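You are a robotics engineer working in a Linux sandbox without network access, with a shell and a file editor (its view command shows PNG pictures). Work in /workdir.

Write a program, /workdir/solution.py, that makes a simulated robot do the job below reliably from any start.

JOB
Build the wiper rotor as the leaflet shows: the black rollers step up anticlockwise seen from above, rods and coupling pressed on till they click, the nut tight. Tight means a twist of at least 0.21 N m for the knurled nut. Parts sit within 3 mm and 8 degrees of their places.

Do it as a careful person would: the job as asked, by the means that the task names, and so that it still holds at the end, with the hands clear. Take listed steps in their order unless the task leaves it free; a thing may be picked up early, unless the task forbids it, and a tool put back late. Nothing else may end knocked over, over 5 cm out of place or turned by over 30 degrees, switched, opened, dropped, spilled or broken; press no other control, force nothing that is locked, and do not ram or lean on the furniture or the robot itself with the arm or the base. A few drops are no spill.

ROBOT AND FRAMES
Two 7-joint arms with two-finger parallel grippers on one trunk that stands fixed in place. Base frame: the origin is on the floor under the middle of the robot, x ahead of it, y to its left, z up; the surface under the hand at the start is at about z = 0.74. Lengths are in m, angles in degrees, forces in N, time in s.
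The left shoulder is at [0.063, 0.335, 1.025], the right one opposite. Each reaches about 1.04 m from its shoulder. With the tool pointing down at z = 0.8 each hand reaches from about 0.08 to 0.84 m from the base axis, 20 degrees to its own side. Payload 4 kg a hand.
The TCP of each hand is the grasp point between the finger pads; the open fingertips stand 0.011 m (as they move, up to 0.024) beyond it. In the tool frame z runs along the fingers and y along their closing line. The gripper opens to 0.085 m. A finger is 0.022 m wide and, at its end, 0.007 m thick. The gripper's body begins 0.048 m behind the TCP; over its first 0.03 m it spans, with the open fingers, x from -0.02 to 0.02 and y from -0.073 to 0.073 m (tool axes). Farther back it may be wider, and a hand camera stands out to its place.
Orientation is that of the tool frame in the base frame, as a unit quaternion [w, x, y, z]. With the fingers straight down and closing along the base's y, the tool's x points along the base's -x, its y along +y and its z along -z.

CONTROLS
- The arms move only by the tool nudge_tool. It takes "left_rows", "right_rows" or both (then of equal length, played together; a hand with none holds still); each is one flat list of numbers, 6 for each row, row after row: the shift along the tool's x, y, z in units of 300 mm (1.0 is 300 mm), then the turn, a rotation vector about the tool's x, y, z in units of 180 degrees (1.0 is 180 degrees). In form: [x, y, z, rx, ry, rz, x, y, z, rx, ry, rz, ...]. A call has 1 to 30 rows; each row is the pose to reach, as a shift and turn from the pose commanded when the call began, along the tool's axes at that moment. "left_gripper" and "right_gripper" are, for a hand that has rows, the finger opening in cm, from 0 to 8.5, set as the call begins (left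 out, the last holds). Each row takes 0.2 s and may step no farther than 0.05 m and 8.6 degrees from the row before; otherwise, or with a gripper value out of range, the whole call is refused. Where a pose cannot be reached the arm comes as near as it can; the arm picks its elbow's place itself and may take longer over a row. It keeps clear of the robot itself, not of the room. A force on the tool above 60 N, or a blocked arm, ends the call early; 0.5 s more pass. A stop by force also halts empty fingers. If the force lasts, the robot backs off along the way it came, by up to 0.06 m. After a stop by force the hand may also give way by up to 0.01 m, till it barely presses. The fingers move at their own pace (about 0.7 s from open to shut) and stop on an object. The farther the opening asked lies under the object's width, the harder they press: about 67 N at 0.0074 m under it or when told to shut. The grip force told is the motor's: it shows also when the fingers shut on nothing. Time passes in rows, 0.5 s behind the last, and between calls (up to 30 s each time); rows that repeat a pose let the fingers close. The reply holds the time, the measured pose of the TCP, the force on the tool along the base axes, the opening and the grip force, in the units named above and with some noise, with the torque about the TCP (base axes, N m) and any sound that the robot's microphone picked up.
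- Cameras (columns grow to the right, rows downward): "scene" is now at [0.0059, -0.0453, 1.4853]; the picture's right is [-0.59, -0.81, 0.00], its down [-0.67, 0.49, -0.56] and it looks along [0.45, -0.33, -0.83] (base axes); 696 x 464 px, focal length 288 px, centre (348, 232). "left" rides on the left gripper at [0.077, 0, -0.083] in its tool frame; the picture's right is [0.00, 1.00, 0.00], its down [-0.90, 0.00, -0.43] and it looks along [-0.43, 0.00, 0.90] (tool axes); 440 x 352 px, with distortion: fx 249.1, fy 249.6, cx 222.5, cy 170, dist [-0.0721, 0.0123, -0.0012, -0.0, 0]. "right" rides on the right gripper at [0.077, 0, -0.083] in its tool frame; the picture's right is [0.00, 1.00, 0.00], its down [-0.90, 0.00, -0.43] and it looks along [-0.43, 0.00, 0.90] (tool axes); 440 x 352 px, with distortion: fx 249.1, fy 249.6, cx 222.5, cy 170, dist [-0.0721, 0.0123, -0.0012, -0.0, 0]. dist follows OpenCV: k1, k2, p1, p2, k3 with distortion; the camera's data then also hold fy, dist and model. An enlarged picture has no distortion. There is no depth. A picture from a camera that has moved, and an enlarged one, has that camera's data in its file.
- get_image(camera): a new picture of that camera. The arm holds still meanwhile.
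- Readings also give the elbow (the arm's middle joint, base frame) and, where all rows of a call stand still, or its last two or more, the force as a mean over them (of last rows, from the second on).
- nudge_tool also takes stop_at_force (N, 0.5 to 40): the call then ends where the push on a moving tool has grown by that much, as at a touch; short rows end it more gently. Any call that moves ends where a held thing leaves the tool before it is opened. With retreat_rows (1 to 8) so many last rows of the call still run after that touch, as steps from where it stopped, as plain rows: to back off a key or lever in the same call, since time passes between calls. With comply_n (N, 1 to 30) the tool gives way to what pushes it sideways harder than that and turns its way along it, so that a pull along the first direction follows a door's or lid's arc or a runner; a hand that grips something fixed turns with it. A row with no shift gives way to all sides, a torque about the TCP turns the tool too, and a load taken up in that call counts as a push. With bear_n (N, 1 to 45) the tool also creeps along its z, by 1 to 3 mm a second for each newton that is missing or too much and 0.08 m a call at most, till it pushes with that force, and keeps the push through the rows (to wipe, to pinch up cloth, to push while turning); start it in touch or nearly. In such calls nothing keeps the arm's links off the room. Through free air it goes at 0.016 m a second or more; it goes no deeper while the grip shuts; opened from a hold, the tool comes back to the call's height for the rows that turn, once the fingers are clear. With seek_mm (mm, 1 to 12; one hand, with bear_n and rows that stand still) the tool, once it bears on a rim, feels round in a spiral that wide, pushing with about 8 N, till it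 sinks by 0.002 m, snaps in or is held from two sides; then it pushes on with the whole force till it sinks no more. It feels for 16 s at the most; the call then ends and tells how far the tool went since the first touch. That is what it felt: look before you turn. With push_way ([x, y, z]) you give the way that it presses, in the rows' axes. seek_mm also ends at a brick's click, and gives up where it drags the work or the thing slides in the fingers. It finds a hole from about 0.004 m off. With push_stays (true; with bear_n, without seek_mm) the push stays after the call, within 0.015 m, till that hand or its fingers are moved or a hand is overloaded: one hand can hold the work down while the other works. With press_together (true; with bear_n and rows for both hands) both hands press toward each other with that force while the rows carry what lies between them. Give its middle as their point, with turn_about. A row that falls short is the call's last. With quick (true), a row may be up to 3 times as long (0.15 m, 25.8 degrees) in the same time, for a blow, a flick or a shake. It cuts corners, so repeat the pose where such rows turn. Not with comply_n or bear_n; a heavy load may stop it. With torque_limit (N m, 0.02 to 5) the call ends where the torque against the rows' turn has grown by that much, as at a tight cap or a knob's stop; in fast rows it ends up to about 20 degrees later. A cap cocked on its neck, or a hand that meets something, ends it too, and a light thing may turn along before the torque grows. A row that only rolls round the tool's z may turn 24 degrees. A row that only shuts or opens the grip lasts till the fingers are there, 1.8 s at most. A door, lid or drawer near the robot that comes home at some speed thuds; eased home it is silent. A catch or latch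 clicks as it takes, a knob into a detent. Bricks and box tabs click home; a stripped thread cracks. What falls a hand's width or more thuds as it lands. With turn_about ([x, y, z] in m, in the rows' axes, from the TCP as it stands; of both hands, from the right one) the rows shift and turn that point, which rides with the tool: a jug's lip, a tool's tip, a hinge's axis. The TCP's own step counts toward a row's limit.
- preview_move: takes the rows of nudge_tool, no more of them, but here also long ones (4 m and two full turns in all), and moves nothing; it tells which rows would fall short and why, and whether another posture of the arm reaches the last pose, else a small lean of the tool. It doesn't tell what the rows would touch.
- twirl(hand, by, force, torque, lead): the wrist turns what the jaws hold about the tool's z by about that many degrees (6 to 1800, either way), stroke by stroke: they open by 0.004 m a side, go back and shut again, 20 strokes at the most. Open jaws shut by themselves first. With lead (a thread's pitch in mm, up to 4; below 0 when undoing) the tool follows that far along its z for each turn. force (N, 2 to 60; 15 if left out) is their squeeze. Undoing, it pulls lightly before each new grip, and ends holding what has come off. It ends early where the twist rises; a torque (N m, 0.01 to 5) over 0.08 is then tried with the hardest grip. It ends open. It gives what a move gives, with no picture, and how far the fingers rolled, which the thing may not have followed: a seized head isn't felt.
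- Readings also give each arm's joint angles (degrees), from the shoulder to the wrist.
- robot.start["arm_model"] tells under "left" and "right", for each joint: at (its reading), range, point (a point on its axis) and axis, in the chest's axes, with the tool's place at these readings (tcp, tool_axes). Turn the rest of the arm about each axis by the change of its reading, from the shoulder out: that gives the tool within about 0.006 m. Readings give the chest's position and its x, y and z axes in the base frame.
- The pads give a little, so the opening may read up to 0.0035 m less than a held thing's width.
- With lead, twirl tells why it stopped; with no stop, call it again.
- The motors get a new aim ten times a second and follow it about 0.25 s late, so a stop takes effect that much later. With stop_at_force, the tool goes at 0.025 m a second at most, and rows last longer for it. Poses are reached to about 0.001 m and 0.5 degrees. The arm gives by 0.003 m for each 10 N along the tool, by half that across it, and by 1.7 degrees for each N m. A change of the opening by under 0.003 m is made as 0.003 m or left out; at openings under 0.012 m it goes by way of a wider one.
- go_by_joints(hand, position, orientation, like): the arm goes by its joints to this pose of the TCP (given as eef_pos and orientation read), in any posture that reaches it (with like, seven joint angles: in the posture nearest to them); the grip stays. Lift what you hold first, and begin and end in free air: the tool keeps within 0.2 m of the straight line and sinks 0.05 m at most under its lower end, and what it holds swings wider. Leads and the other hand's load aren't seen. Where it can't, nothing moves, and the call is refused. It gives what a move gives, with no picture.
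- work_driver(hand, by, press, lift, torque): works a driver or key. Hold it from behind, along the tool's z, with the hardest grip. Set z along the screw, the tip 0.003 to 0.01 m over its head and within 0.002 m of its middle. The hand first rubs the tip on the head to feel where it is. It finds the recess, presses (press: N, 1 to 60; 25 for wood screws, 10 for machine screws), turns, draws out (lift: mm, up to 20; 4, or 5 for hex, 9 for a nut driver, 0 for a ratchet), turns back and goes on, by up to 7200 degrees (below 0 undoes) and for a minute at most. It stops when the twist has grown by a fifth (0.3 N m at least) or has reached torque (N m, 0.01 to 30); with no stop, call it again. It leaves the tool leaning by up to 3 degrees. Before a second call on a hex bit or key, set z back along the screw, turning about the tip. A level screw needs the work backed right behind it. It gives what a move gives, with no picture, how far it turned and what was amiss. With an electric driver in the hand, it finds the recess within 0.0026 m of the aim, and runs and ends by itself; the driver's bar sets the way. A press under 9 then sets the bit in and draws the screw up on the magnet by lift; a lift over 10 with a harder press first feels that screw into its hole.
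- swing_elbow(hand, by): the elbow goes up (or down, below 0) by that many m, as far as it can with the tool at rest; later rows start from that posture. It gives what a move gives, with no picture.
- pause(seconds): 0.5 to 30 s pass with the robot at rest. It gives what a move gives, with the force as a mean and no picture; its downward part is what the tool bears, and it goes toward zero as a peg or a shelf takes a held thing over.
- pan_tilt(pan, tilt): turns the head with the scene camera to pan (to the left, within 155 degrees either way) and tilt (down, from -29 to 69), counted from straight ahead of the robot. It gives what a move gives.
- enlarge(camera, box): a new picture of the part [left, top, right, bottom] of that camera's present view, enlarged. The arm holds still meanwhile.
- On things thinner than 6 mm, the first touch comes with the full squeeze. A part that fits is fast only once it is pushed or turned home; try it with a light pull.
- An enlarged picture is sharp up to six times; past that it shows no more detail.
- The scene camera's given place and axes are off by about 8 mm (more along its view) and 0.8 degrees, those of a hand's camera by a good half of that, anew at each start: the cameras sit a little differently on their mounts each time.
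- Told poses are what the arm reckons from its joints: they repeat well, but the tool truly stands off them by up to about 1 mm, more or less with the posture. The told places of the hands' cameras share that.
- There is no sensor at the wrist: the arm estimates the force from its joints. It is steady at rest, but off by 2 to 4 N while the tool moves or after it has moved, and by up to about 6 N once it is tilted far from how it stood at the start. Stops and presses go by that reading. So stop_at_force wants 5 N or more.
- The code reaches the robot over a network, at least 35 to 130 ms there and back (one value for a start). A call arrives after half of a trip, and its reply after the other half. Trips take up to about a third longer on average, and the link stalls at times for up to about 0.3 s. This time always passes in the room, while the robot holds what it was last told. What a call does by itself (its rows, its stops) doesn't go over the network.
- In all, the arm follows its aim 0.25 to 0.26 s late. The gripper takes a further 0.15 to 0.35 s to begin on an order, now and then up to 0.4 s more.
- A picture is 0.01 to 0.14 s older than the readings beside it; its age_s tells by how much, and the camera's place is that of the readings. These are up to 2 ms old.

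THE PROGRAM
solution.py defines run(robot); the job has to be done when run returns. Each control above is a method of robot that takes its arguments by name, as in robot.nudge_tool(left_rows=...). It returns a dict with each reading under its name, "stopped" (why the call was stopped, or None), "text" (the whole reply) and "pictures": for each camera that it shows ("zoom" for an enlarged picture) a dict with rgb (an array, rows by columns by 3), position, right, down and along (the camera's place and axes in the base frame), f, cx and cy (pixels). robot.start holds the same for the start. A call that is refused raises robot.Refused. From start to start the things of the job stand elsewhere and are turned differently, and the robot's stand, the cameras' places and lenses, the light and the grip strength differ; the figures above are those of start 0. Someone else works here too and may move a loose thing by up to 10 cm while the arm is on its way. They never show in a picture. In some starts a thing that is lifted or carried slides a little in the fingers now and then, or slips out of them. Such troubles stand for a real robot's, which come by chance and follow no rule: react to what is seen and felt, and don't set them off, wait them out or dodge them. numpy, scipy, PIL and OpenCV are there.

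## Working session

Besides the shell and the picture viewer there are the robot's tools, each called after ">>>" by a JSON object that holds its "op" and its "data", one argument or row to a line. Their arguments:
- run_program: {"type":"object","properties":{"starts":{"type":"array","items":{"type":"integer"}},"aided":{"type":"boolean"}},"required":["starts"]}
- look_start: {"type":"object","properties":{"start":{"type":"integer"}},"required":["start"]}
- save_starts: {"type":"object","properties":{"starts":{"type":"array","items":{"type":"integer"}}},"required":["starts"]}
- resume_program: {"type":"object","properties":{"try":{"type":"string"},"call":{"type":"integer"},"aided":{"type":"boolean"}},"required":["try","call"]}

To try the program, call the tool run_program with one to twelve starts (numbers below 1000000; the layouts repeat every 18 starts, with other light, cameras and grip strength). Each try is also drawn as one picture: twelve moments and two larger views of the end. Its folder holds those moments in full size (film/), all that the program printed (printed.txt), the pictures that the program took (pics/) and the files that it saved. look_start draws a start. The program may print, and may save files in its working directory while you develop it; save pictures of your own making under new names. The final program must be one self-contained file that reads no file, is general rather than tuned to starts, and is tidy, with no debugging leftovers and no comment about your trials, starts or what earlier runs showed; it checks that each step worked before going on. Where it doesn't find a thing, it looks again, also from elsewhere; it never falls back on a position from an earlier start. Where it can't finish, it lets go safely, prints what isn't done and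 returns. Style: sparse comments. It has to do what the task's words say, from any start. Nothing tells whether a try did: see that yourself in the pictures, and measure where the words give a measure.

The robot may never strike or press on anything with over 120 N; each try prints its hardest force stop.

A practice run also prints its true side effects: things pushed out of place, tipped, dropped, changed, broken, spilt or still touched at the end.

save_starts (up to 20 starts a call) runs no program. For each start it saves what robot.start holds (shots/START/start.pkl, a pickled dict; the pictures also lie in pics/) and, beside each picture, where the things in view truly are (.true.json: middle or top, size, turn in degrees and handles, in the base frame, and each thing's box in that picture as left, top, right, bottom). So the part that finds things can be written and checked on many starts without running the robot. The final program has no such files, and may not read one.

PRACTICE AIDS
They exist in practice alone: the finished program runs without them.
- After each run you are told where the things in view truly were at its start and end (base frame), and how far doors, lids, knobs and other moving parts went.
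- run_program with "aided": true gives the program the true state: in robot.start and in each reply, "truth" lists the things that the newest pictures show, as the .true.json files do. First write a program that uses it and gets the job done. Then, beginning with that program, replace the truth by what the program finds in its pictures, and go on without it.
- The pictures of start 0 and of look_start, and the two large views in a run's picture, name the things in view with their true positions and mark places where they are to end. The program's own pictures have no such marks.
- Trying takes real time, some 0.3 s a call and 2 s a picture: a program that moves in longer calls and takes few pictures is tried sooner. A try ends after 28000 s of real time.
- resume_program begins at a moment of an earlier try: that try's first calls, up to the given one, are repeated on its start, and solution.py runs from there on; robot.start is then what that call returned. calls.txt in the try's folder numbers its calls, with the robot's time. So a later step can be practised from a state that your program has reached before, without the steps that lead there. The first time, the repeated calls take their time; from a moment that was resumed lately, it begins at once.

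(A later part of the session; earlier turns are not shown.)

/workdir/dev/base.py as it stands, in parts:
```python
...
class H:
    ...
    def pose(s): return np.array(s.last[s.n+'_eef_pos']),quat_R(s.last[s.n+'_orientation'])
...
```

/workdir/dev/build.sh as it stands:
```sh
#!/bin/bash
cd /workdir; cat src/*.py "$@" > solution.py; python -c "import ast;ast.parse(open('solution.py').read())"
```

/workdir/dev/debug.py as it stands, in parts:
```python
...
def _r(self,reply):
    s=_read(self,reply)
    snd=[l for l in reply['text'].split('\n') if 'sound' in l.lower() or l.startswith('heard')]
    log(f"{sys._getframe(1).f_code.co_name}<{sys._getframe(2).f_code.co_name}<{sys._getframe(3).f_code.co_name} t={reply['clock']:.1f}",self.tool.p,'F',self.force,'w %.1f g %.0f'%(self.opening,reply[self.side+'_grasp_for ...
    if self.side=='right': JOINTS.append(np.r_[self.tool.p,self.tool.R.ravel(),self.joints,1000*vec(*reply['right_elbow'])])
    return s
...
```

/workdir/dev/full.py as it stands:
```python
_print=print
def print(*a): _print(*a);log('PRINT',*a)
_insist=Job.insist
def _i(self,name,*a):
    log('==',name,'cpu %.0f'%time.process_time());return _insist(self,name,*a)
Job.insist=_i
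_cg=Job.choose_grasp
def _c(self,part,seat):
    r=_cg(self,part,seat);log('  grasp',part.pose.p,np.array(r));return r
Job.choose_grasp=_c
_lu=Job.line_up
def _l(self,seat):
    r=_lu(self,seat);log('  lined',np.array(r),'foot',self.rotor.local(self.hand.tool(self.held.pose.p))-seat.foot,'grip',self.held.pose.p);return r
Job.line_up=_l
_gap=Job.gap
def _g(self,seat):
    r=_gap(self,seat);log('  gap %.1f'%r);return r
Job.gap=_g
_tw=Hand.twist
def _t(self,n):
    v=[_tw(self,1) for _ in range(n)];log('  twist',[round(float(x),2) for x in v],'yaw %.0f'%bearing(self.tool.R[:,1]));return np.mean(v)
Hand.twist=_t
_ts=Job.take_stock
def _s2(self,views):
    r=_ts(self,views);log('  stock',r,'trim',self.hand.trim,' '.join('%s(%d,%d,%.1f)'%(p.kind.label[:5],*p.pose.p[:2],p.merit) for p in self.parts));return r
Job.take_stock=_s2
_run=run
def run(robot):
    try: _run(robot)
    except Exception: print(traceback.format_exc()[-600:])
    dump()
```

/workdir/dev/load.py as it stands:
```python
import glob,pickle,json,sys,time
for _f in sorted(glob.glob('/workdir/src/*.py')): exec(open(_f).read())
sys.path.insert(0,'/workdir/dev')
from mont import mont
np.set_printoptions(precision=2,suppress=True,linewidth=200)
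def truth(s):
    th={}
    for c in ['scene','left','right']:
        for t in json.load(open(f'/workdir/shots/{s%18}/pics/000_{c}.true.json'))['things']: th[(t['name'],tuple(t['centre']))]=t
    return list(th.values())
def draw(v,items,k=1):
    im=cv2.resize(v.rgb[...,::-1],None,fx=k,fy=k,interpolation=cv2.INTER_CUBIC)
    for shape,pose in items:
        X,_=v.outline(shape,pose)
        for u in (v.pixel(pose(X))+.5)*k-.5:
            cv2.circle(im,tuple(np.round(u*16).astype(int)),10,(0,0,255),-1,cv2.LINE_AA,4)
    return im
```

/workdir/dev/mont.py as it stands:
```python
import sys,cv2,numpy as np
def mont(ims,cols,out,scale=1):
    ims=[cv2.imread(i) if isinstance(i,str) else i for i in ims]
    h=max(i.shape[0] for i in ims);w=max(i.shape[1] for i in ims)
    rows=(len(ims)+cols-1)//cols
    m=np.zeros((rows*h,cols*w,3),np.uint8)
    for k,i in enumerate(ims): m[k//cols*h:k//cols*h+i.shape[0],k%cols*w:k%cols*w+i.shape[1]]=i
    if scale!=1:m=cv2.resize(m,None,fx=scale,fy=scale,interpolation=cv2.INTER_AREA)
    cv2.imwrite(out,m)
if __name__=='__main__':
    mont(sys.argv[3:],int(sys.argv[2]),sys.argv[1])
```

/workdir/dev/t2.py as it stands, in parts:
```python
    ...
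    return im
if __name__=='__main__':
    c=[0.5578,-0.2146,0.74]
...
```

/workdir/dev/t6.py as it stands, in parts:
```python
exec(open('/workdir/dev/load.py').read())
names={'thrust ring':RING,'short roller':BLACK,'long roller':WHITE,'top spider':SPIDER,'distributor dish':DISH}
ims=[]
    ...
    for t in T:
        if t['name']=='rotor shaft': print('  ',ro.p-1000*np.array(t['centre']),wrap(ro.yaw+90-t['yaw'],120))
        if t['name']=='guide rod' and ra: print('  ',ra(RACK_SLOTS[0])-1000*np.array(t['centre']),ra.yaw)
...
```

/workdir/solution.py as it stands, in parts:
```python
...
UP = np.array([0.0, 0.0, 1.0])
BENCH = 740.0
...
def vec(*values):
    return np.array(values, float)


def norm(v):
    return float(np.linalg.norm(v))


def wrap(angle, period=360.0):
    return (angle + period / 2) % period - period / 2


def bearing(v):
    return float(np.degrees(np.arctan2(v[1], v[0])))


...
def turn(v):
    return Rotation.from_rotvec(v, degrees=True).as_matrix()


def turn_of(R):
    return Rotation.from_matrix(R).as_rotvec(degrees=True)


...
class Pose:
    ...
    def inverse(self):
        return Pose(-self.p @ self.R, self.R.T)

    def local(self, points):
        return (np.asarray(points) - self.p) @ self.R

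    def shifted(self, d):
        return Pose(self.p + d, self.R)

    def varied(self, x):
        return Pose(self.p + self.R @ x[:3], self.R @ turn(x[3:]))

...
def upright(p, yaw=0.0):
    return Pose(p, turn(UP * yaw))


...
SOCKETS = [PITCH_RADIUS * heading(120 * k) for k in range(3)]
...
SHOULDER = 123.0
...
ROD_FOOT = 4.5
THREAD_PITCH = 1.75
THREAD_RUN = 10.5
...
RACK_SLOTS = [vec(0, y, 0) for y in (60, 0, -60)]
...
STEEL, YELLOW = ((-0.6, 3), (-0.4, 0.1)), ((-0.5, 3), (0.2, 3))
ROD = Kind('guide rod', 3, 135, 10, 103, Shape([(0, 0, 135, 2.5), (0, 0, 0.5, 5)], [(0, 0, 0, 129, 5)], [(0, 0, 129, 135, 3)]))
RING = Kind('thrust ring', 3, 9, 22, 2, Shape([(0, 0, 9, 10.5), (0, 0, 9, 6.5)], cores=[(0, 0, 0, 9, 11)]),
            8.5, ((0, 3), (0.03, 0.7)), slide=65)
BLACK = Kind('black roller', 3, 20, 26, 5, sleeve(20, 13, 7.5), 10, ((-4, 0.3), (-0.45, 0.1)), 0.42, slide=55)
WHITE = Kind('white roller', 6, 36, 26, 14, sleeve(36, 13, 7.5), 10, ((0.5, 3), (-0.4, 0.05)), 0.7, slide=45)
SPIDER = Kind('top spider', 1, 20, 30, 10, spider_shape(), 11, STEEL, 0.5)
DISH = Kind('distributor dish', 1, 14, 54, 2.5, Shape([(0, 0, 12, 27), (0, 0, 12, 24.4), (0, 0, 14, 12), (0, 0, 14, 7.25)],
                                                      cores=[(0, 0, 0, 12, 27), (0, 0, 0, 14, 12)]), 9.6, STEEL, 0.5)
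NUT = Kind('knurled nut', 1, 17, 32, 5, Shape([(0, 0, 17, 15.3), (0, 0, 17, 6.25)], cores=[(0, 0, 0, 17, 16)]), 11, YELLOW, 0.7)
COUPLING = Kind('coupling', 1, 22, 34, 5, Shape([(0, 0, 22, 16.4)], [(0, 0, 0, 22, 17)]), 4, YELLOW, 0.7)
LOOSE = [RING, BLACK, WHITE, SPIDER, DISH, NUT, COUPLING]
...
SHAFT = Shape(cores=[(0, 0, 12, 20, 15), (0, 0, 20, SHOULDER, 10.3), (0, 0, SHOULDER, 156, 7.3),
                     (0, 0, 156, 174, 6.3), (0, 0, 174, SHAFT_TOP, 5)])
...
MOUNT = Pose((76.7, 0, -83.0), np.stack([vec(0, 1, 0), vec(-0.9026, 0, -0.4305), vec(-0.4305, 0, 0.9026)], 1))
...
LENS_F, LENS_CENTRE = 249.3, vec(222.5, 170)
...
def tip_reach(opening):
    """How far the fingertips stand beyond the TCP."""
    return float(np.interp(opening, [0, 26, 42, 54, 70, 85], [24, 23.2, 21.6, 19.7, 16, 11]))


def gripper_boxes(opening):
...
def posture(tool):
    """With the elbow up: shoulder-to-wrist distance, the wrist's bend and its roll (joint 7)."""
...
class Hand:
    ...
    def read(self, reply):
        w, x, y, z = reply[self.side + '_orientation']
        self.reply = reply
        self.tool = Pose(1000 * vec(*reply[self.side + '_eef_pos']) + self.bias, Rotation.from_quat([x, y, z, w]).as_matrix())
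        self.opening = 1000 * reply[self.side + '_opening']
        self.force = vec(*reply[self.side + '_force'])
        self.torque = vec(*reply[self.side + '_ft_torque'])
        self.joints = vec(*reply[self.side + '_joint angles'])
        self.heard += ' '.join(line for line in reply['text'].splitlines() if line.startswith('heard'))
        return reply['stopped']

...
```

```bash
cd /workdir && cat > dev/mock.py <<'E'
"""Offline stand-in for the robot: kinematics, crude contacts and a ray-cast picture. usage: mock.py start [solution] [fault...]"""
import sys,os,pickle,json,runpy,time
import numpy as np, cv2
G={}
for f in ('a_geom','b_vision','d_hand','e_plan'): exec(open(f'/workdir/src/{f}.py').read(),G)
globals().update({k:v for k,v in G.items() if not k.startswith('__')})
STEELC,BRASS=(150,150,152),(190,160,70)
TUBES={ROD:[(0,0,0,129,5,0,STEELC),(0,0,129,135,2.8,0,STEELC)],RING:[(0,0,0,9,10.7,6.3,(200,185,140))],BLACK:[(0,0,0,20,12.8,7.3,(25,25,27))],
 WHITE:[(0,0,0,36,12.8,7.3,(225,225,228))],DISH:[(0,0,0,12,27,24.4,STEELC),(0,0,0,3,25,7,(110,110,112)),(0,0,0,14,12,7.25,STEELC)],
 NUT:[(0,0,0,17,15.6,6.25,BRASS)],COUPLING:[(0,0,0,22,16.7,0,(220,130,40))],
 SPIDER:[(0,0,0,20,14.5,7.25,STEELC)]+[(s[0],s[1],0,8,11,5.6,STEELC) for s in SOCKETS]}
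ROTOR=[(0,0,0,12,60,0,(120,120,124))]+[(x,y,12,20,10.6,6.7,(175,175,178)) for x,y,_ in SOCKETS]+[(x,y,a,b,r-.3,0,STEELC) for x,y,a,b,r in SHAFT.cores]
class Thing:
    def __init__(s,kind,pose): s.kind,s.pose,s.on=kind,pose,False
def cast(eye,D,things,boxes):
    n=len(D);T=(BENCH-eye[2])/np.minimum(D[:,2],-1e-3);C=np.tile(vec(55,88,68),(n,1))
    def put(i,t,ok,col,N):
        ok=ok&(t>1)&(t<T[i]);j=i[ok];T[j]=t[ok];C[j]=vec(*col)*(0.55+0.45*np.clip(N[ok]@vec(.3,.3,.9),-.5,1))[:,None]
    Dn=D/np.linalg.norm(D,axis=1)[:,None]
    def near(c,r):
        v=c-eye;return np.nonzero(v@v-(Dn@v)**2<r*r)[0]
    for tubes,P in things:
        for x,y,z0,z1,r,ri,col in tubes:
            i=near(P((x,y,(z0+z1)/2)),np.hypot(r,(z1-z0)/2)+1)
            if not len(i): continue
            o=P.local(eye)-(x,y,0);d=D[i]@P.R
            for z,sg in((z1,1),(z0,-1)):
                t=(z-o[2])/(d[:,2]+1e-12);q=np.hypot(*(o[:2]+t[:,None]*d[:,:2]).T)
                put(i,t,(q<r)&(q>=ri),col,np.tile(sg*P.R[:,2],(len(i),1)))
            for rr,sg in((r,-1),(ri,1)):
                if not rr: continue
                a=(d[:,:2]**2).sum(1)+1e-12;b=d[:,:2]@o[:2];disc=b*b-a*(o[:2]@o[:2]-rr*rr)
                t=(-b+sg*np.sqrt(np.maximum(disc,0)))/a;p=o+t[:,None]*d
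                put(i,t,(disc>0)&(p[:,2]>z0)&(p[:,2]<z1),vec(*col)*(1 if sg<0 else .6),(-sg*p*(1,1,0)/rr)@P.R.T)
    for lo,hi,P,col in boxes:
        lo,hi=vec(*lo),vec(*hi);i=near(P((lo+hi)/2),norm(hi-lo)/2+1)
        if not len(i): continue
        o=P.local(eye);d=D[i]@P.R+1e-12;a,b=(lo-o)/d,(hi-o)/d;m=np.minimum(a,b);t=m.max(1)
        put(i,t,t<np.maximum(a,b).min(1),col,(-np.eye(3)[m.argmax(1)]*np.sign(d))@P.R.T)
    return C
class Robot:
    class Refused(Exception): pass
    def __init__(s,start,faults):
        s.start=pickle.load(open(f'/workdir/shots/{start%18}/start.pkl','rb'));s.rng=np.random.default_rng(start);s.faults=faults
        th={}
        for c in ['scene','left','right']:
            for t in json.load(open(f'/workdir/shots/{start%18}/pics/000_{c}.true.json'))['things']: th[(t['name'],tuple(t['centre']))]=t
        K={'thrust ring':RING,'short roller':BLACK,'long roller':WHITE,'top spider':SPIDER,'distributor dish':DISH};s.things=[];rods=[]
        for t in th.values():
            p=vec(1000*t['centre'][0],1000*t['centre'][1],BENCH);yaw=[v for k,v in t.items() if 'turn' in k or 'yaw' in k][0]
            if t['name']=='rotor shaft': s.rotor=upright(p,yaw-90)
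            elif t['name']=='guide rod': rods.append(p)
            elif t['name'] in K: s.things.append(Thing(K[t['name']],upright(p,yaw)))
        s.rack=upright(min(rods,key=lambda p:p[1])+(0,60,0));s.things+=[Thing(ROD,upright(s.rack(q))) for q in RACK_SLOTS]
        for k in LOOSE:
            while sum(t.kind is k for t in s.things)<k.count:
                p=s.rack((s.rng.uniform(-400,0),s.rng.uniform(-200,330),0))
                if min(norm(p-t.pose.p)-30*(t.kind is SPIDER) for t in s.things)>62 and norm(p-s.rotor.p)>100: s.things.append(Thing(k,upright(p)))
        s.tool={};s.w={'left':85,'right':85};s.t=0;s.held=None;s.F=0;s.tq=0;s.calls=0;s.pics=0;s.trim=np.r_[s.rng.normal(0,2.5,3),s.rng.normal(0,.3,3)];s.picks=0;s.carry=0;s.sunk=0
        for h in s.w: w,x,y,z=s.start[h+'_orientation'];s.tool[h]=Pose(1000*vec(*s.start[h+'_eef_pos']),Rotation.from_quat([x,y,z,w]).as_matrix())
    def reply(s,stopped=None,heard=''):
        r=dict(stopped=stopped,text=heard,clock=s.t,pictures={});s.calls+=1
        for h,T in s.tool.items():
            x,y,z,w=Rotation.from_matrix(T.R).as_quat()
            r.update({h+'_eef_pos':list(T.p/1000),h+'_orientation':[w,x,y,z],h+'_opening':s.w[h]/1000,h+'_force':[0,0,s.F],h+'_ft_torque':[0,0,s.tq+s.rng.normal(0,.06)],h+'_joint angles':[0]*7,h+'_elbow':[0]*3,h+'_grasp_force':50})
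        return r
    def floor(s,t,free=False):
        q=s.rotor.local(t.pose.p);r=np.hypot(*q[:2]);k=t.kind
        if r>60 or t.pose.lean>20: return BENCH
        below=[o for o in s.things if o is not t and o.on and norm((o.pose.p-t.pose.p)[:2])<4 and o.kind is not ROD]
        if r<2.5: z=max([BENCH+SHOULDER]+[o.pose.p[2]+o.kind.height for o in below]);return z+(getattr(t,'run',THREAD_RUN) if k is NUT else 0)
        if min(norm((q-c)[:2]) for c in SOCKETS)<2.5: return BENCH+ROD_FOOT if k is ROD else max([BENCH+20]+[o.pose.p[2]+o.kind.height for o in below])
        return BENCH+12
    def lay(s,t,p,yaw):
        on=norm((p-s.rotor.p)[:2])<60
        t.pose=Pose((p[0],p[1],BENCH+t.kind.width/2+12*on),turn(UP*yaw)@turn([0,90,0]));t.pose=t.pose.shifted(-t.kind.height/2*t.pose.R[:,2])
    def grip(s,w):
        T=s.tool['right']
        if s.held and w>s.held.kind.width:
            t=s.held;s.held=None;s.F=s.tq=s.sunk=0;z=s.floor(t);t.on=z>BENCH+12 or z==BENCH+ROD_FOOT
            if t.pose.lean>20: s.lay(t,t.pose((0,0,t.kind.height/2)),bearing(t.pose.R[:,2]))
            else:
                if not t.on and t.pose.p[2]-z>4: print('MOCK drop',t.kind.label,t.pose.p[2]-z)
                t.pose=upright((*t.pose.p[:2],z),t.pose.yaw)
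        if not s.held:
            for t in s.things:
                a=T.local(t.pose(np.linspace(0,t.kind.height,30)[:,None]*UP));a=a[(abs(a[:,0])<12)&(a[:,2]>-16)&(a[:,2]<tip_reach(t.kind.width)+2)&(abs(a[:,1])<s.w['right']/2)]
                if len(a) and w<t.kind.width:
                    t.pose=t.pose.shifted(-a[0,1]*T.R[:,1]);s.held,s.g=t,T.inverse()*t.pose;s.carry=0;s.picks+=not t.on;break
        s.w['right']=s.held.kind.width-1.5 if s.held else w
    def nudge_tool(s,left_rows=None,right_rows=None,left_gripper=None,right_gripper=None,stop_at_force=None,quick=False,torque_limit=None):
        h='left' if left_rows else 'right';rows=np.array(left_rows or right_rows).reshape(-1,6);assert 1<=len(rows)<=30
        O=s.tool[h].shifted(-s.sunk*UP*(h=='right'));P=[O]+[O*Pose(300*r[:3],turn(180*r[3:])) for r in rows]
        for a,b in zip(P,P[1:]):
            v=turn_of(a.R.T@b.R);lim=3 if quick else 1
            if norm(b.p-a.p)>50*lim or norm(v)>(24 if norm(v[:2])<.01 else 8.6*lim): print('MOCK refused',norm(b.p-a.p),v);raise s.Refused('row')
        s.t+=.2*len(rows)+.6
        if h=='left':
            s.tool[h]=P[-1];return s.reply()
        if right_gripper is not None: s.grip(10*right_gripper)
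        heard='';F0=s.F;tq0=s.tq
        for a,b in zip(P,P[1:]):
            sp=posture(b)
            if sp[0]>734 or abs(sp[2])>175 or sp[1]>120: print('MOCK posture',np.round(sp),b.p.round())
            n=1+int(max(norm(b.p-a.p)/(.5 if stop_at_force else 50),norm(turn_of(a.R.T@b.R))/3*bool(torque_limit)))
            for k in range(1,n+1):
                T=Pose(a.p+(b.p-a.p)*k/n,a.R@turn(turn_of(a.R.T@b.R)*k/n));t=s.held
                if t:
                    yaw=t.pose.yaw;t.pose=T*s.g;s.carry+=norm((T.p-s.tool[h].p)[:2])
                    if t.kind is NUT and t.on:
                        t.run=getattr(t,'run',THREAD_RUN)+wrap(t.pose.yaw-yaw)*THREAD_PITCH/360;s.tq=min(.45,max(0,-t.run*360/THREAD_PITCH*.009))
                    s.sunk=max(0,s.floor(t)-t.pose.p[2]);s.F=1.7*s.sunk;T=T.shifted(s.sunk*UP);t.pose=T*s.g
                    if t.kind in(ROD,COUPLING) and s.F>11 and F0<=11 and s.floor(t)>BENCH: heard='heard: snap'
                    for f in s.faults:
                        if f==f'drop{s.picks}' and s.carry>60:
                            s.faults=[g for g in s.faults if g!=f];s.held=None;s.w[h]=0;s.tool[h]=T;s.lay(t,t.pose.p+np.r_[s.rng.normal(0,15,2),0],s.rng.uniform(0,360));print('MOCK slip',t.kind.label,t.pose.p.round())
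                            return s.reply('the held thing left the tool','heard: thud')
                s.tool[h]=T
                if stop_at_force and s.F-F0>stop_at_force: return s.reply('force',heard)
                if torque_limit and s.tq-tq0>torque_limit: return s.reply('torque',heard)
        return s.reply(None,heard)
    def pause(s,seconds): s.t+=seconds;return s.reply()
    def go_by_joints(s,hand,position,orientation,like):
        w,x,y,z=orientation;s.tool[hand]=Pose(1000*vec(*position),Rotation.from_quat([x,y,z,w]).as_matrix());s.t+=4;return s.reply()
    def enlarge(s,camera,box):
        l,t,r,b=box;k=min(440/(r-l),352/(b-t));W,H=int(round((r-l)*k)),int(round((b-t)*k));f=LENS_F*k*.95;c=((LENS_CENTRE-(l,t))*k-(W/2,H/2))*.95+(W/2,H/2)
        T=s.tool['right'];told=T*MOUNT;E=told.varied(s.trim);u,v=np.meshgrid(np.arange(W)+.5,np.arange(H)+.5)
        D=np.stack([(u-c[0])/f,(v-c[1])/f,1+0*u],-1).reshape(-1,3)@E.R.T
        boxes=[((-19,-79.5,0),(19,79.5,30),s.rack,(200,200,205))]+[(a,b,T,(40,40,42)) for a,b in gripper_boxes(s.w['right'])[7:]]
        for t in s.things:
            if t.kind is SPIDER: boxes+=[((12,-5.5,0),(35,5.5,8),t.pose*upright((0,0,0),120*j),STEELC) for j in range(3)]
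        C=cast(E.p,D,[(TUBES[t.kind],t.pose) for t in s.things]+[(ROTOR,s.rotor)],boxes).reshape(H,W,3)
        rgb=np.clip(cv2.GaussianBlur(C,(0,0),.9)+s.rng.normal(0,1.5,C.shape),0,255).astype(np.uint8);s.pics+=1;s.t+=.2
        return dict(pictures=dict(zoom=dict(rgb=rgb,position=told.p/1000,right=told.R[:,0],down=told.R[:,1],along=told.R[:,2],f=f,cx=c[0],cy=c[1])))
if __name__=='__main__':
    st=int(sys.argv[1]);d=f'/workdir/mock/{st}';os.system(f'rm -rf {d};mkdir -p {d};cp /workdir/solution.py {d}');os.chdir(d);t0=time.time()
    R=Robot(st,sys.argv[2:]);runpy.run_path('solution.py')['run'](R)
    print('MOCK end',st,'on',sum(t.on for t in R.things),'/',len(R.things),'t %.0f calls %d pics %d real %.0f'%(R.t,R.calls,R.pics,time.time()-t0))
E
dev/build.sh dev/debug.py dev/full.py; export OMP_NUM_THREADS=1 OPENBLAS_NUM_THREADS=1; (timeout 500 python dev/mock.py 0 2>&1 | tail -20) & (timeout 500 python dev/mock.py 1 2>&1 | tail -20) ; wait
```

```text
Stopped: the rotor is out of reach. Not done: guide rod A, guide rod B, guide rod C, thrust ring on rod A, thrust ring on rod B, thrust ring on rod C, black roller in layer 1 of rod A, white roller in layer 1 of rod B, white roller in layer 1 of rod C, white roller in layer 2 of rod A, black roller in layer 2 of rod B, white roller in layer 2 of rod C, white roller in layer 3 of rod A, white roller in layer 3 of rod B, black roller in layer 3 of rod C, top spider, distributor dish, knurled nut, coupling
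MOCK end 0 on 0 / 19 t 14 calls 5 pics 6 real 2
guide rod A: the guide rod is not where it was
guide rod A: the guide rod is not where it was
guide rod A: the guide rod is not where it was
guide rod A: no guide rod is to be had
guide rod A: no guide rod is to be had
guide rod A: no guide rod is to be had
guide rod A: no guide rod is to be had
Stopped: guide rod A keeps failing. Not done: guide rod A, guide rod B, guide rod C, thrust ring on rod A, thrust ring on rod B, thrust ring on rod C, black roller in layer 1 of rod A, white roller in layer 1 of rod B, white roller in layer 1 of rod C, white roller in layer 2 of rod A, black roller in layer 2 of rod B, white roller in layer 2 of rod C, white roller in layer 3 of rod A, white roller in layer 3 of rod B, black roller in layer 3 of rod C, top spider, distributor dish, knurled nut, coupling
MOCK end 1 on 0 / 19 t 216 calls 79 pics 146 real 166
```

```bash
cd /workdir && cat > /tmp/a.py <<'E'
exec(open('/workdir/dev/load.py').read())
for s in range(18):
    T=truth(s)
    print(s,[t['centre'][:2] for t in T if t['name']=='guide rod'],[t['centre'][:2] for t in T if t['name']=='rotor shaft'],len(T))
E
python /tmp/a.py; grep -v '^play\|^__init' mock/1/log.txt | head -30; python dev/mont.py pics/a.png 4 mock/1/o00[0-9].jpg mock/1/o01[0-1].jpg
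```

```text
0 [[0.625, -0.235]] [[0.406, -0.404]] 16
1 [[0.775, -0.235]] [[0.733, -0.136]] 16
2 [[0.675, -0.185]] [[0.565, -0.095]] 16
3 [[0.725, -0.185]] [[0.485, -0.266]] 16
4 [[0.725, -0.235]] [[0.557, -0.215]] 16
5 [[0.625, -0.185]] [[0.48, -0.132]] 16
6 [[0.725, -0.185]] [[0.526, -0.009]] 16
7 [[0.675, -0.185]] [[0.54, -0.05]] 16
8 [[0.775, -0.185]] [[0.682, -0.119]] 16
9 [[0.675, -0.285]] [[0.606, -0.13]] 16
10 [[0.725, -0.185]] [[0.571, -0.098]] 16
11 [[0.625, -0.185]] [[0.516, -0.183]] 16
12 [[0.675, -0.285]] [[0.55, -0.142]] 16
13 [[0.725, -0.285]] [[0.517, -0.153]] 16
14 [[0.625, -0.185]] [[0.4, -0.057]] 16
15 [[0.675, -0.235]] [[0.338, -0.35]] 16
16 [[0.775, -0.185]] [[0.594, -0.1]] 16
17 [[0.725, -0.235]] [[0.532, -0.142]] 16
jump<prepare<build t=6.4 [ 430. -170. 1120.] F [0. 0. 0.] w 85.0 g 50 
== calibrating the camera cpu 7
  [0] fit see_rotor [ 732.7 -137.6  738.3] d [-0.2  0.4 -1.7] [ 0.   0.  -0.1] sup 0.95
  [1] fit see_rotor [ 733.8 -137.   737.7] d [ 0.5  0.8 -2.3] [ 0.   0.  -0.1] sup 0.87
  [2] fit see_rotor [ 734.9 -136.2  738.6] d [ 0.2 -0.2 -1.4] [ 0.   0.  -0.1] sup 0.95
  [3] fit see_rotor [ 734.7 -135.8  738.2] d [-0.8  1.  -1.8] [-0. -0. -0.] sup 0.90
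  [4] fit see_rotor [ 733.4 -134.4  738.5] d [-0.3 -0.2 -1.5] [ 0.   0.  -0.1] sup 0.94
  stock False trim [-0.2  1.1 -1.5 -0.1 -0.1  0.2] guide(774,-129,1.0) guide(774,-189,1.0) guide(774,-249,1.0) thrus(355,-18,1.9) thrus(555,-175,1.9) black(474,-127,7.6) black(615,-147,6.1) black(654,72,3.8) white(523,22,7.7) white(406,-130,7.6) white(524,-112,6.6) white(612,-64,5.8) white(464,-75,5.8) white(522,-34,5.7) top s(479,-328,6.7) distr(430,-473,3.4) knurl(579,128,3.8) coupl(594,-360,5.7)
  stock True trim [-0.2  1.1 -1.5 -0.1 -0.1  0.2] guide(774,-129,1.0) guide(774,-189,1.0) guide(774,-249,1.0) thrus(554,-174,3.8) thrus(374,112,0.9) thrus(355,-18,0.9) black(474,-127,3.9) black(615,-147,3.4) black(654,73,1.3) white(406,-130,3.8) white(525,-112,3.3) white(464,-75,1.9) white(612,-64,1.9) white(523,22,1.9) white(522,-34,1.9) top s(479,-327,1.7) distr(429,-473,1.7) knurl(579,128,1.9) coupl(594,-360,1.9)
== guide rod A cpu 31
  grasp [ 774.7 -129.9  740. ] [  5.2 190.  -12. ]
  [5] fit pick [ 777.5 -124.9  740. ] d [-0.  -0.1  0. ] [ 0. -0. -0.] sup 0.44
  stock False trim [-0.2  1.1 -1.5 -0.1 -0.1  0.2] guide(774,-189,1.0) guide(774,-249,1.0) thrus(555,-174,1.0) black(474,-127,4.0) black(615,-147,3.4) black(654,73,1.3) white(406,-130,3.8) white(524,-112,2.8) white(562,-175,2.3) white(612,-64,1.9) white(464,-75,1.9) white(524,22,1.9) top s(479,-328,1.7) distr(429,-473,1.7) knurl(579,127,1.9) coupl(594,-359,1.9)
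  stock True trim [-0.2  1.1 -1.5 -0.1 -0.1  0.2] guide(774,-189,1.0) guide(774,-249,1.0) thrus(555,-174,1.9) thrus(355,-18,1.3) thrus(373,111,1.0) black(474,-127,7.6) black(615,-147,6.1) black(654,72,3.8) white(523,22,7.7) white(406,-130,7.6) white(524,-112,6.6) white(612,-64,5.8) white(464,-75,5.8) white(522,-34,5.7) top s(479,-328,6.7) distr(430,-473,3.4) knurl(579,128,3.8) coupl(594,-360,5.7)
PRINT guide rod A: the guide rod is not where it was
  grasp [ 774.7 -189.9  740. ] [  2. 170. -12.]
  [6] fit pick [ 774.  -185.1  740. ] d [-0.   0.1 -0. ] [ 0. -0. -0.] sup 0.38
  stock False trim [-0.2  1.1 -1.5 -0.1 -0.1  0.2] guide(774,-249,1.0) thrus(555,-175,1.0) black(474,-127,4.0) black(615,-147,3.4) black(654,73,1.3) white(406,-130,3.8) white(525,-111,2.8) white(564,-174,2.3) white(464,-75,1.9) white(524,22,1.9) white(612,-63,1.9) top s(479,-327,1.7) distr(429,-473,1.7) knurl(579,128,1.9) coupl(594,-360,1.9)
  stock False trim [-0.2  1.1 -1.5 -0.1 -0.1  0.2] guide(774,-249,1.0) thrus(555,-175,1.0) thrus(354,-19,1.0) black(474,-127,7.6) black(615,-147,6.0) black(654,72,3.8) white(523,22,7.7) white(406,-130,7.6) white(525,-111,6.6) white(464,-75,5.8) white(612,-64,5.8) white(523,-33,5.7) top s(479,-328,6.7) distr(430,-473,3.4) knurl(579,128,3.8) coupl(594,-360,5.7)
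PRINT guide rod A: the guide rod is not where it was
  grasp [ 774.7 -249.9  740. ] [  2. 190. -12.]
  [7] fit pick [ 782.5 -245.   740. ] d [-0.2  0.   0. ] [ 0. -0. -0.] sup 0.38
  stock False trim [-0.2  1.1 -1.5 -0.1 -0.1  0.2] black(474,-127,4.0) black(615,-147,3.4) black(654,73,1.3) white(406,-130,3.8) white(562,-175,3.1) white(524,-112,2.8) white(464,-75,1.9) white(612,-64,1.9) white(524,22,1.9) top s(479,-327,1.7) distr(429,-473,1.7) knurl(579,127,1.9) coupl(594,-359,1.9)
  stock False trim [-0.2  1.1 -1.5 -0.1 -0.1  0.2] thrus(355,-18,1.9) thrus(373,111,1.0) black(474,-127,7.7) black(615,-147,6.0) black(654,72,3.8) white(523,22,7.7) white(406,-130,7.6) white(524,-112,6.6) white(552,-184,6.3) white(612,-64,5.8) white(464,-75,5.8) top s(479,-328,6.7) distr(430,-473,3.4) knurl(579,128,3.8) coupl(594,-360,5.7)
PRINT guide rod A: the guide rod is not where it was
  stock True trim [-0.2  1.1 -1.5 -0.1 -0.1  0.2] thrus(554,-175,1.0) thrus(374,111,0.9) thrus(355,-19,0.9) black(474,-127,4.0) black(615,-147,3.4) black(654,73,1.3) white(406,-130,3.8) white(524,-112,2.8) white(562,-175,2.3) white(612,-64,1.9) white(464,-75,1.9) white(524,22,1.9) top s(479,-328,1.7) distr(429,-473,1.7) knurl(579,127,1.9) coupl(594,-359,1.9)
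PRINT guide rod A: no guide rod is to be had
  stock False trim [-0.2  1.1 -1.5 -0.1 -0.1  0.2] thrus(555,-174,0.9) black(474,-127,4.0) black(615,-147,3.4) black(654,73,1.3) white(406,-130,3.8) white(524,-112,2.8) white(562,-175,2.3) white(464,-75,1.9) white(612,-64,1.9) white(524,22,1.9) top s(479,-327,1.7) distr(429,-473,1.7) knurl(579,127,1.9) coupl(594,-359,1.9)
  stock False trim [-0.2  1.1 -1.5 -0.1 -0.1  0.2] thrus(373,111,1.0) thrus(555,-174,0.9) black(474,-127,7.6) black(615,-147,6.1) black(654,72,3.8) white(523,22,7.7) white(406,-130,7.6) white(524,-112,6.6) white(612,-64,5.8) white(464,-75,5.8) white(522,-34,5.7) top s(479,-328,6.7) distr(430,-473,3.4) knurl(579,128,3.8) coupl(594,-360,5.7)
PRINT guide rod A: no guide rod is to be had[ WARN:0@0.014] global loadsave.cpp:275 findDecoder imread_('mock/1/o01[0-1].jpg'): can't open/read file: check file path/integrity
Traceback (most recent call last):
  File "/workdir/dev/mont.py", line 11, in <module>
    mont(sys.argv[3:],int(sys.argv[2]),sys.argv[1])
    ~~~~^^^^^^^^^^^^^^^^^^^^^^^^^^^^^^^^^^^^^^^^^^^
  File "/workdir/dev/mont.py", line 4, in mont
    h=max(i.shape[0] for i in ims);w=max(i.shape[1] for i in ims)
  File "/workdir/dev/mont.py", line 4, in <genexpr>
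    h=max(i.shape[0] for i in ims);w=max(i.shape[1] for i in ims)
          ^^^^^^^
AttributeError: 'NoneType' object has no attribute 'shape'
```

View /workdir/pics/a.png

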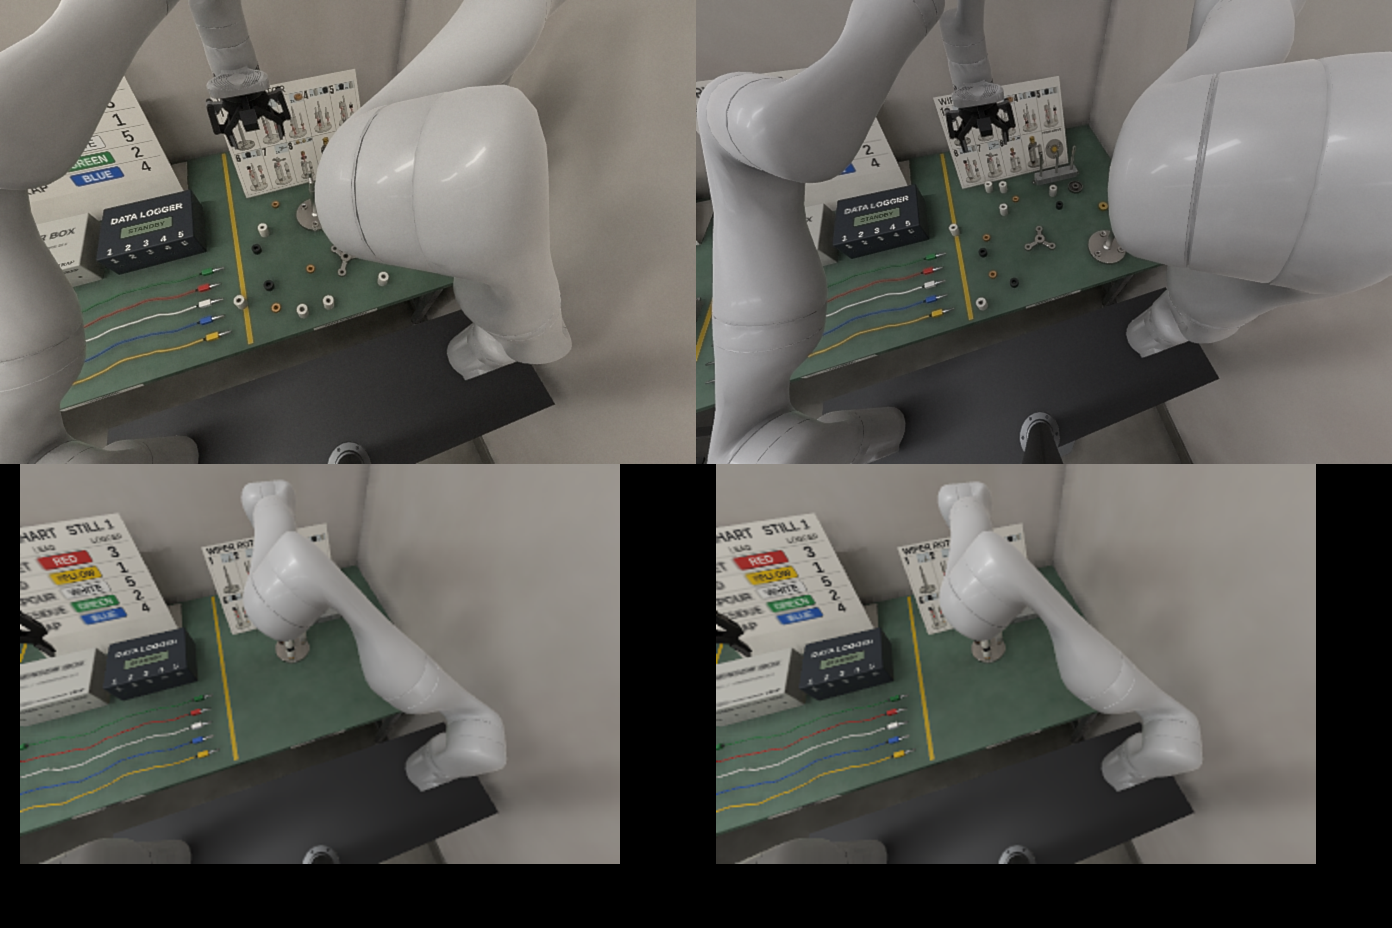

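```bash
cd /workdir && grep -m6 -i "rack\|fit pick" runs/009_start2/log.txt;  python dev/mont.py pics/a.png 4 mock/1/o00[0-7].jpg
```

```text
  [5] fit pick [ 675.7 -185.3  740.1] d [0.4 0.  0.1] [-0. -0. -0.] sup 0.94
  [9] fit pick [ 675.9 -245.2  740.1] d [-0.5  0.   0.1] [-0. -0. -0.] sup 0.90
  [13] fit pick [ 675.6 -305.1  740.1] d [ 0.  -0.2  0.1] [-0. -0. -0.] sup 1.00
  [17] fit pick [311.9  77.2 740.7] d [-0.6 -0.4  0.7] [ 0. -0. -0.] sup 0.97
  [21] fit pick [391.6 -32.9 740.7] d [-0.7 -0.   0.7] [ 0. -0. -0.] sup 1.00
  [25] fit pick [642.5  17.8 740.5] d [-0.4  0.1  0.5] [-0. -0. -0.] sup 0.97
```

View /workdir/pics/a.png

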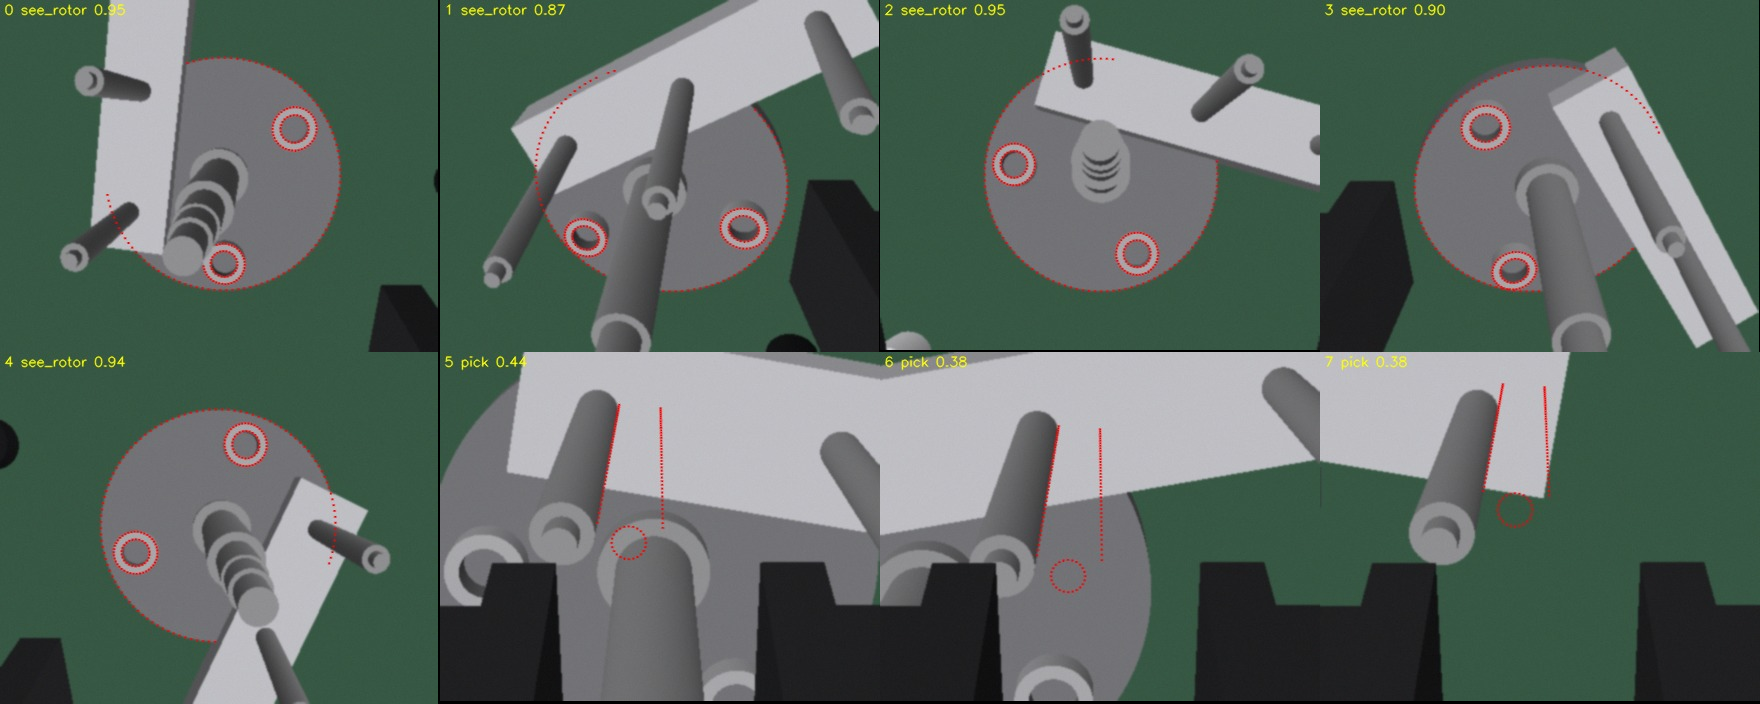

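```bash
cd /workdir && sed -i 's/p\[1\])+(0,60,0))/p[1])-(0,60,0))/' dev/mock.py && cat > dev/mm.sh <<'E'
#!/bin/bash
# mm.sh "start [faults]" ... : runs the mock two at a time
export OMP_NUM_THREADS=1 OPENBLAS_NUM_THREADS=1; cd /workdir
printf '%s\n' "$@" | xargs -P2 -I{} bash -c 'python dev/mock.py {} 2>&1 | cut -c1-170 | uniq -c | tail -${N:-12}'
E
chmod +x dev/mm.sh; time dev/mm.sh 0 1
```

```text
      2 guide rod C: the guide rod did not go on
      1 guide rod C: the guide rod is not on its seat
      4 guide rod C: no guide rod is to be had
      1 Stopped: guide rod C keeps failing. Not done: guide rod C, thrust ring on rod A, thrust ring on rod B, thrust ring on rod C, black roller in layer 1 of rod A, white rolle
      1 MOCK end 1 on 2 / 19 t 216 calls 99 pics 111 real 105
      3 thrust ring on rod A: the thrust ring is not where it was
      2 thrust ring on rod B: the thrust ring is not where it was
      1 thrust ring on rod B: the thrust ring is not on its seat
      2 thrust ring on rod B: the thrust ring is not where it was
      1 thrust ring on rod B: the thrust ring is not on its seat
      1 thrust ring on rod B: no thrust ring is to be had
      1 Stopped: thrust ring on rod B keeps failing. Not done: thrust ring on rod B, thrust ring on rod C, black roller in layer 1 of rod A, white roller in layer 1 of rod B, whi
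      1 MOCK end 0 on 6 / 19 t 473 calls 189 pics 245 real 236
real	3m56.170s
user	5m36.199s
sys	0m4.807s
```

```bash
cd /workdir && grep -v '^play\|^__init\|stock' mock/1/log.txt | sed -n 20,60p | cut -c1-170; echo; grep -v '^play\|^__init\|stock' mock/0/log.txt | sed -n 30,75p | cut -c1-170
```

```text
  [11] fit see_held [ 699.7 -164.2  843.2] d [-0.4 -0.1  0.2] [ 0.   0.1 -0. ] sup 0.76
  lined [70.  0.] foot [ 0.   0.  19.5] grip [-21.5  -0.1 126.6]
  gap 0.4
  [12] fit check [ 699.2 -164.3  743.6] d [ 0.   0.  -0.7] [0. 0. 0.] sup 0.68
== guide rod C cpu 31
  grasp [ 774.8 -355.1  740. ] [  4. 160. -32.]
  [13] fit pick [ 775.2 -355.   740. ] d [ 0.3  0.  -0. ] [ 0. -0.  0.] sup 0.84
  [14] fit see_rotor [ 732.9 -135.9  739.7] d [ 0.1 -0.  -0.2] [-0.   0.  -0.1] sup 0.88
  [15] fit see_held [ 774.8 -149.2  842.6] d [-1.9  0.2 -0.4] [-0.   0.8  0. ] sup 0.72
  [16] fit see_held [ 774.7 -150.   857.9] d [-1.1  0.2 -1.2] [ 0.2  0.6 -0. ] sup 0.78
  [17] fit see_held [ 774.7 -148.6  824.7] d [ 0.3 -0.5  2.3] [-0.5 -0.5 -0. ] sup 0.51
  [18] fit see_held [ 773.8 -147.   819.5] d [-0.5 -0.1 -1.6] [-0.3 -0.   0. ] sup 0.14
  [19] fit see_rotor [ 732.9 -135.9  739.6] d [ 0.   0.  -0.1] [-0.  0.  0.] sup 0.88
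  [20] fit see_held [ 774.6 -151.2  857.4] d [ 0.2  0.4 -0.4] [ 0.2 -0.1 -0. ] sup 0.75
  lined [160.   0.] foot [-0.   0.  19.5] grip [-49.3   0.6 104.2]
  gap 14.8
  gap 14.8
  gap 14.8
PRINT guide rod C: the guide rod did not go on
  [21] fit see_rotor [ 732.9 -135.9  739.6] d [-0.  0.  0.] [-0.  0. -0.] sup 0.88
  [22] fit see_held [ 774.8 -150.4  856.5] d [-0.7  0.5 -1. ] [ 0.2  0.3 -0. ] sup 0.72
  [23] fit see_held [ 775.4 -149.2  854.9] d [-1.9  0.8 -3.1] [ 0.4  0.9 -0. ] sup 0.78
  [24] fit see_held [ 775.3 -148.8  873.4] d [-0.2  0.2  0.5] [ 0.  0. -0.] sup 0.45
  [25] fit see_held [ 773.1 -146.9  860.7] d [-0.3 -1.3 -1.4] [-0.7  0.2  0. ] sup 0.75
  lined [160.   0.] foot [-0.   0.  19.6] grip [-49.    1.4 107.4]
  gap 19.6
  gap 19.6
  gap 19.6
PRINT guide rod C: the guide rod did not go on
  [26] fit see_rotor [ 732.9 -135.9  739.6] d [-0.  0. -0.] [-0.  0. -0.] sup 0.87
  [27] fit see_held [ 774.3 -152.1  855.6] d [1.1 0.2 0.8] [ 0.1 -0.6  0. ] sup 0.75
  [28] fit see_held [ 773.8 -157.7  846.6] d [ 1.1 -0.3  0.4] [-0.5 -0.2  0. ] sup 0.03
  [29] fit see_held [ 772.2 -168.   842.7] d [-3.2  1.   0.1] [ 0.4  1.4 -0. ] sup 0.89
  [30] fit see_held [ 773.5 -158.9  831.5] d [-0.1  0.2 -2.2] [-0.4 -0.2 -0. ] sup 0.17
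  [31] fit see_rotor [ 732.9 -135.9  739.6] d [ 0. -0.  0.] [-0. -0. -0.] sup 0.88
  [32] fit see_held [ 773.8 -151.8  841.9] d [ 0.9 -0.3 -0.9] [-0.1 -0.4 -0. ] sup 0.85
  lined [160.   0.] foot [-0.   0.  19.5] grip [-71.2   2.3 109.2]
  gap 4.7
  [33] fit check [ 774.7 -151.9  743.2] d [-1.  -0.3 -1. ] [ 0. -0.  0.] sup 0.11
  [34] fit check [ 774.3 -150.8  744.1] d [ 0.2 -0.1 -0. ] [ 0.  0. -0.] sup 0.08
  [35] fit check [ 773.9 -151.3  744.1] d [-0.2  0.3 -0. ] [ 0.  0. -0.] sup 0.33

  gap 0.9
  [16] fit check [ 417.4 -446.3  743.4] d [-0.1  0.1 -0.8] [-0. -0.  0.] sup 0.79
== thrust ring on rod A cpu 31
  grasp [316.6  26.2 740. ] [  3.5 280.   -6. ]
  [17] fit pick [318.   26.6 740.4] d [-0.4  0.   0.4] [ 0. -0. -0.] sup 1.00
PRINT thrust ring on rod A: the thrust ring is not where it was
  grasp [558.8 -83.1 740. ] [  3.4 210.   -6. ]
  [18] fit pick [559.5 -83.9 740.3] d [0.1 0.1 0.3] [ 0. -0. -0.] sup 0.99
PRINT thrust ring on rod A: the thrust ring is not where it was
  grasp [558.8 -83.1 740. ] [  3.4 210.   -6. ]
  [19] fit pick [559.5 -83.9 740.3] d [0.1 0.1 0.3] [ 0. -0. -0.] sup 0.99
PRINT thrust ring on rod A: the thrust ring is not where it was
  grasp [316.6  78.2 740. ] [  3.4 240.   -6. ]
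  [20] fit pick [317.2  78.5 740.3] d [-0.3 -0.2  0.3] [-0. -0. -0.] sup 1.00
  [21] fit see_rotor [ 406.  -403.9  739.4] d [ 0.2 -0.3 -0.6] [-0.  -0.   0.1] sup 0.88
  [22] fit see_held [ 437.2 -372.9  944.8] d [-0.4  0.1  0.8] [-0.  -0.8 -0. ] sup 1.00
  lined [40.  48.1] foot [  0.    0.  123.5] grip [-1.3  0.1 25.5]
  gap 48.1
  [23] fit check [ 437.  -372.5  762.9] d [ 0.1 -0.1  3.6] [ 0. -0. -0.] sup 0.98
  [24] fit check [ 437.1 -371.8  760.3] d [0.7 0.4 0.9] [-0.  0. -0.] sup 0.93
== thrust ring on rod B cpu 96
  grasp [558.5 -83.6 740. ] [  3.1 210.    0. ]
  [25] fit pick [559.5 -83.7 740.4] d [-0.2  0.2  0.4] [-0. -0. -0.] sup 1.00
PRINT thrust ring on rod B: the thrust ring is not where it was
  grasp [558.6 -83.8 740. ] [  3.1 210.    0. ]
  [26] fit pick [559.6 -83.8 740.4] d [-0.2  0.1  0.4] [ 0. -0. -0.] sup 1.00
PRINT thrust ring on rod B: the thrust ring is not where it was
  grasp [558.6 -83.8 740. ] [  3.1 210.    0. ]
  [27] fit pick [559.6 -83.8 740.4] d [-0.2  0.1  0.4] [ 0. -0. -0.] sup 0.99
  [28] fit see_rotor [ 405.9 -403.7  739.8] d [ 0.1 -0.2 -0.2] [ 0.  -0.  -0.4] sup 0.74
  [29] fit see_held [ 364.3 -392.7  944.8] d [-0.5  0.1  0.7] [-0.  -0.6 -0. ] sup 1.00
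  lined [140.   49.2] foot [ -0.    0.  123.5] grip [ 0.5  0.1 24.6]
  gap 49.2
  [30] fit check [ 363.4 -392.3  763.1] d [0.1 0.1 3.3] [ 0.  0. -0.] sup 1.00
  [31] fit check [ 362.7 -392.7  761.4] d [-0.7  0.3  1.5] [-0. -0. -0.] sup 0.96
  [32] fit check [ 362.6 -392.4  759.6] d [-0.5  0.6 -0.2] [-0. -0. -0.] sup 0.89
PRINT thrust ring on rod B: the thrust ring is not on its seat
  grasp [317.6  26.2 740. ] [  3.1 240.    0. ]
  [33] fit pick [318.4  26.4 740.4] d [-0.3 -0.1  0.4] [ 0. -0. -0.] sup 1.00
PRINT thrust ring on rod B: the thrust ring is not where it was
  grasp [317.6  26.2 740. ] [  3.1 240.    0. ]
  [34] fit pick [318.4  26.4 740.4] d [-0.3 -0.1  0.4] [ 0. -0. -0.] sup 1.00
PRINT thrust ring on rod B: the thrust ring is not where it was
  grasp [316.6  26.2 740. ] [  3.1 240.    0. ]
  [35] fit pick [318.1  26.5 740.3] d [-0.4 -0.1  0.3] [-0. -0. -0.] sup 1.00
  [36] fit see_rotor [ 405.8 -403.8  739.8] d [ 0.1 -0.2 -0.2] [-0.  -0.  -0.4] sup 0.72
```

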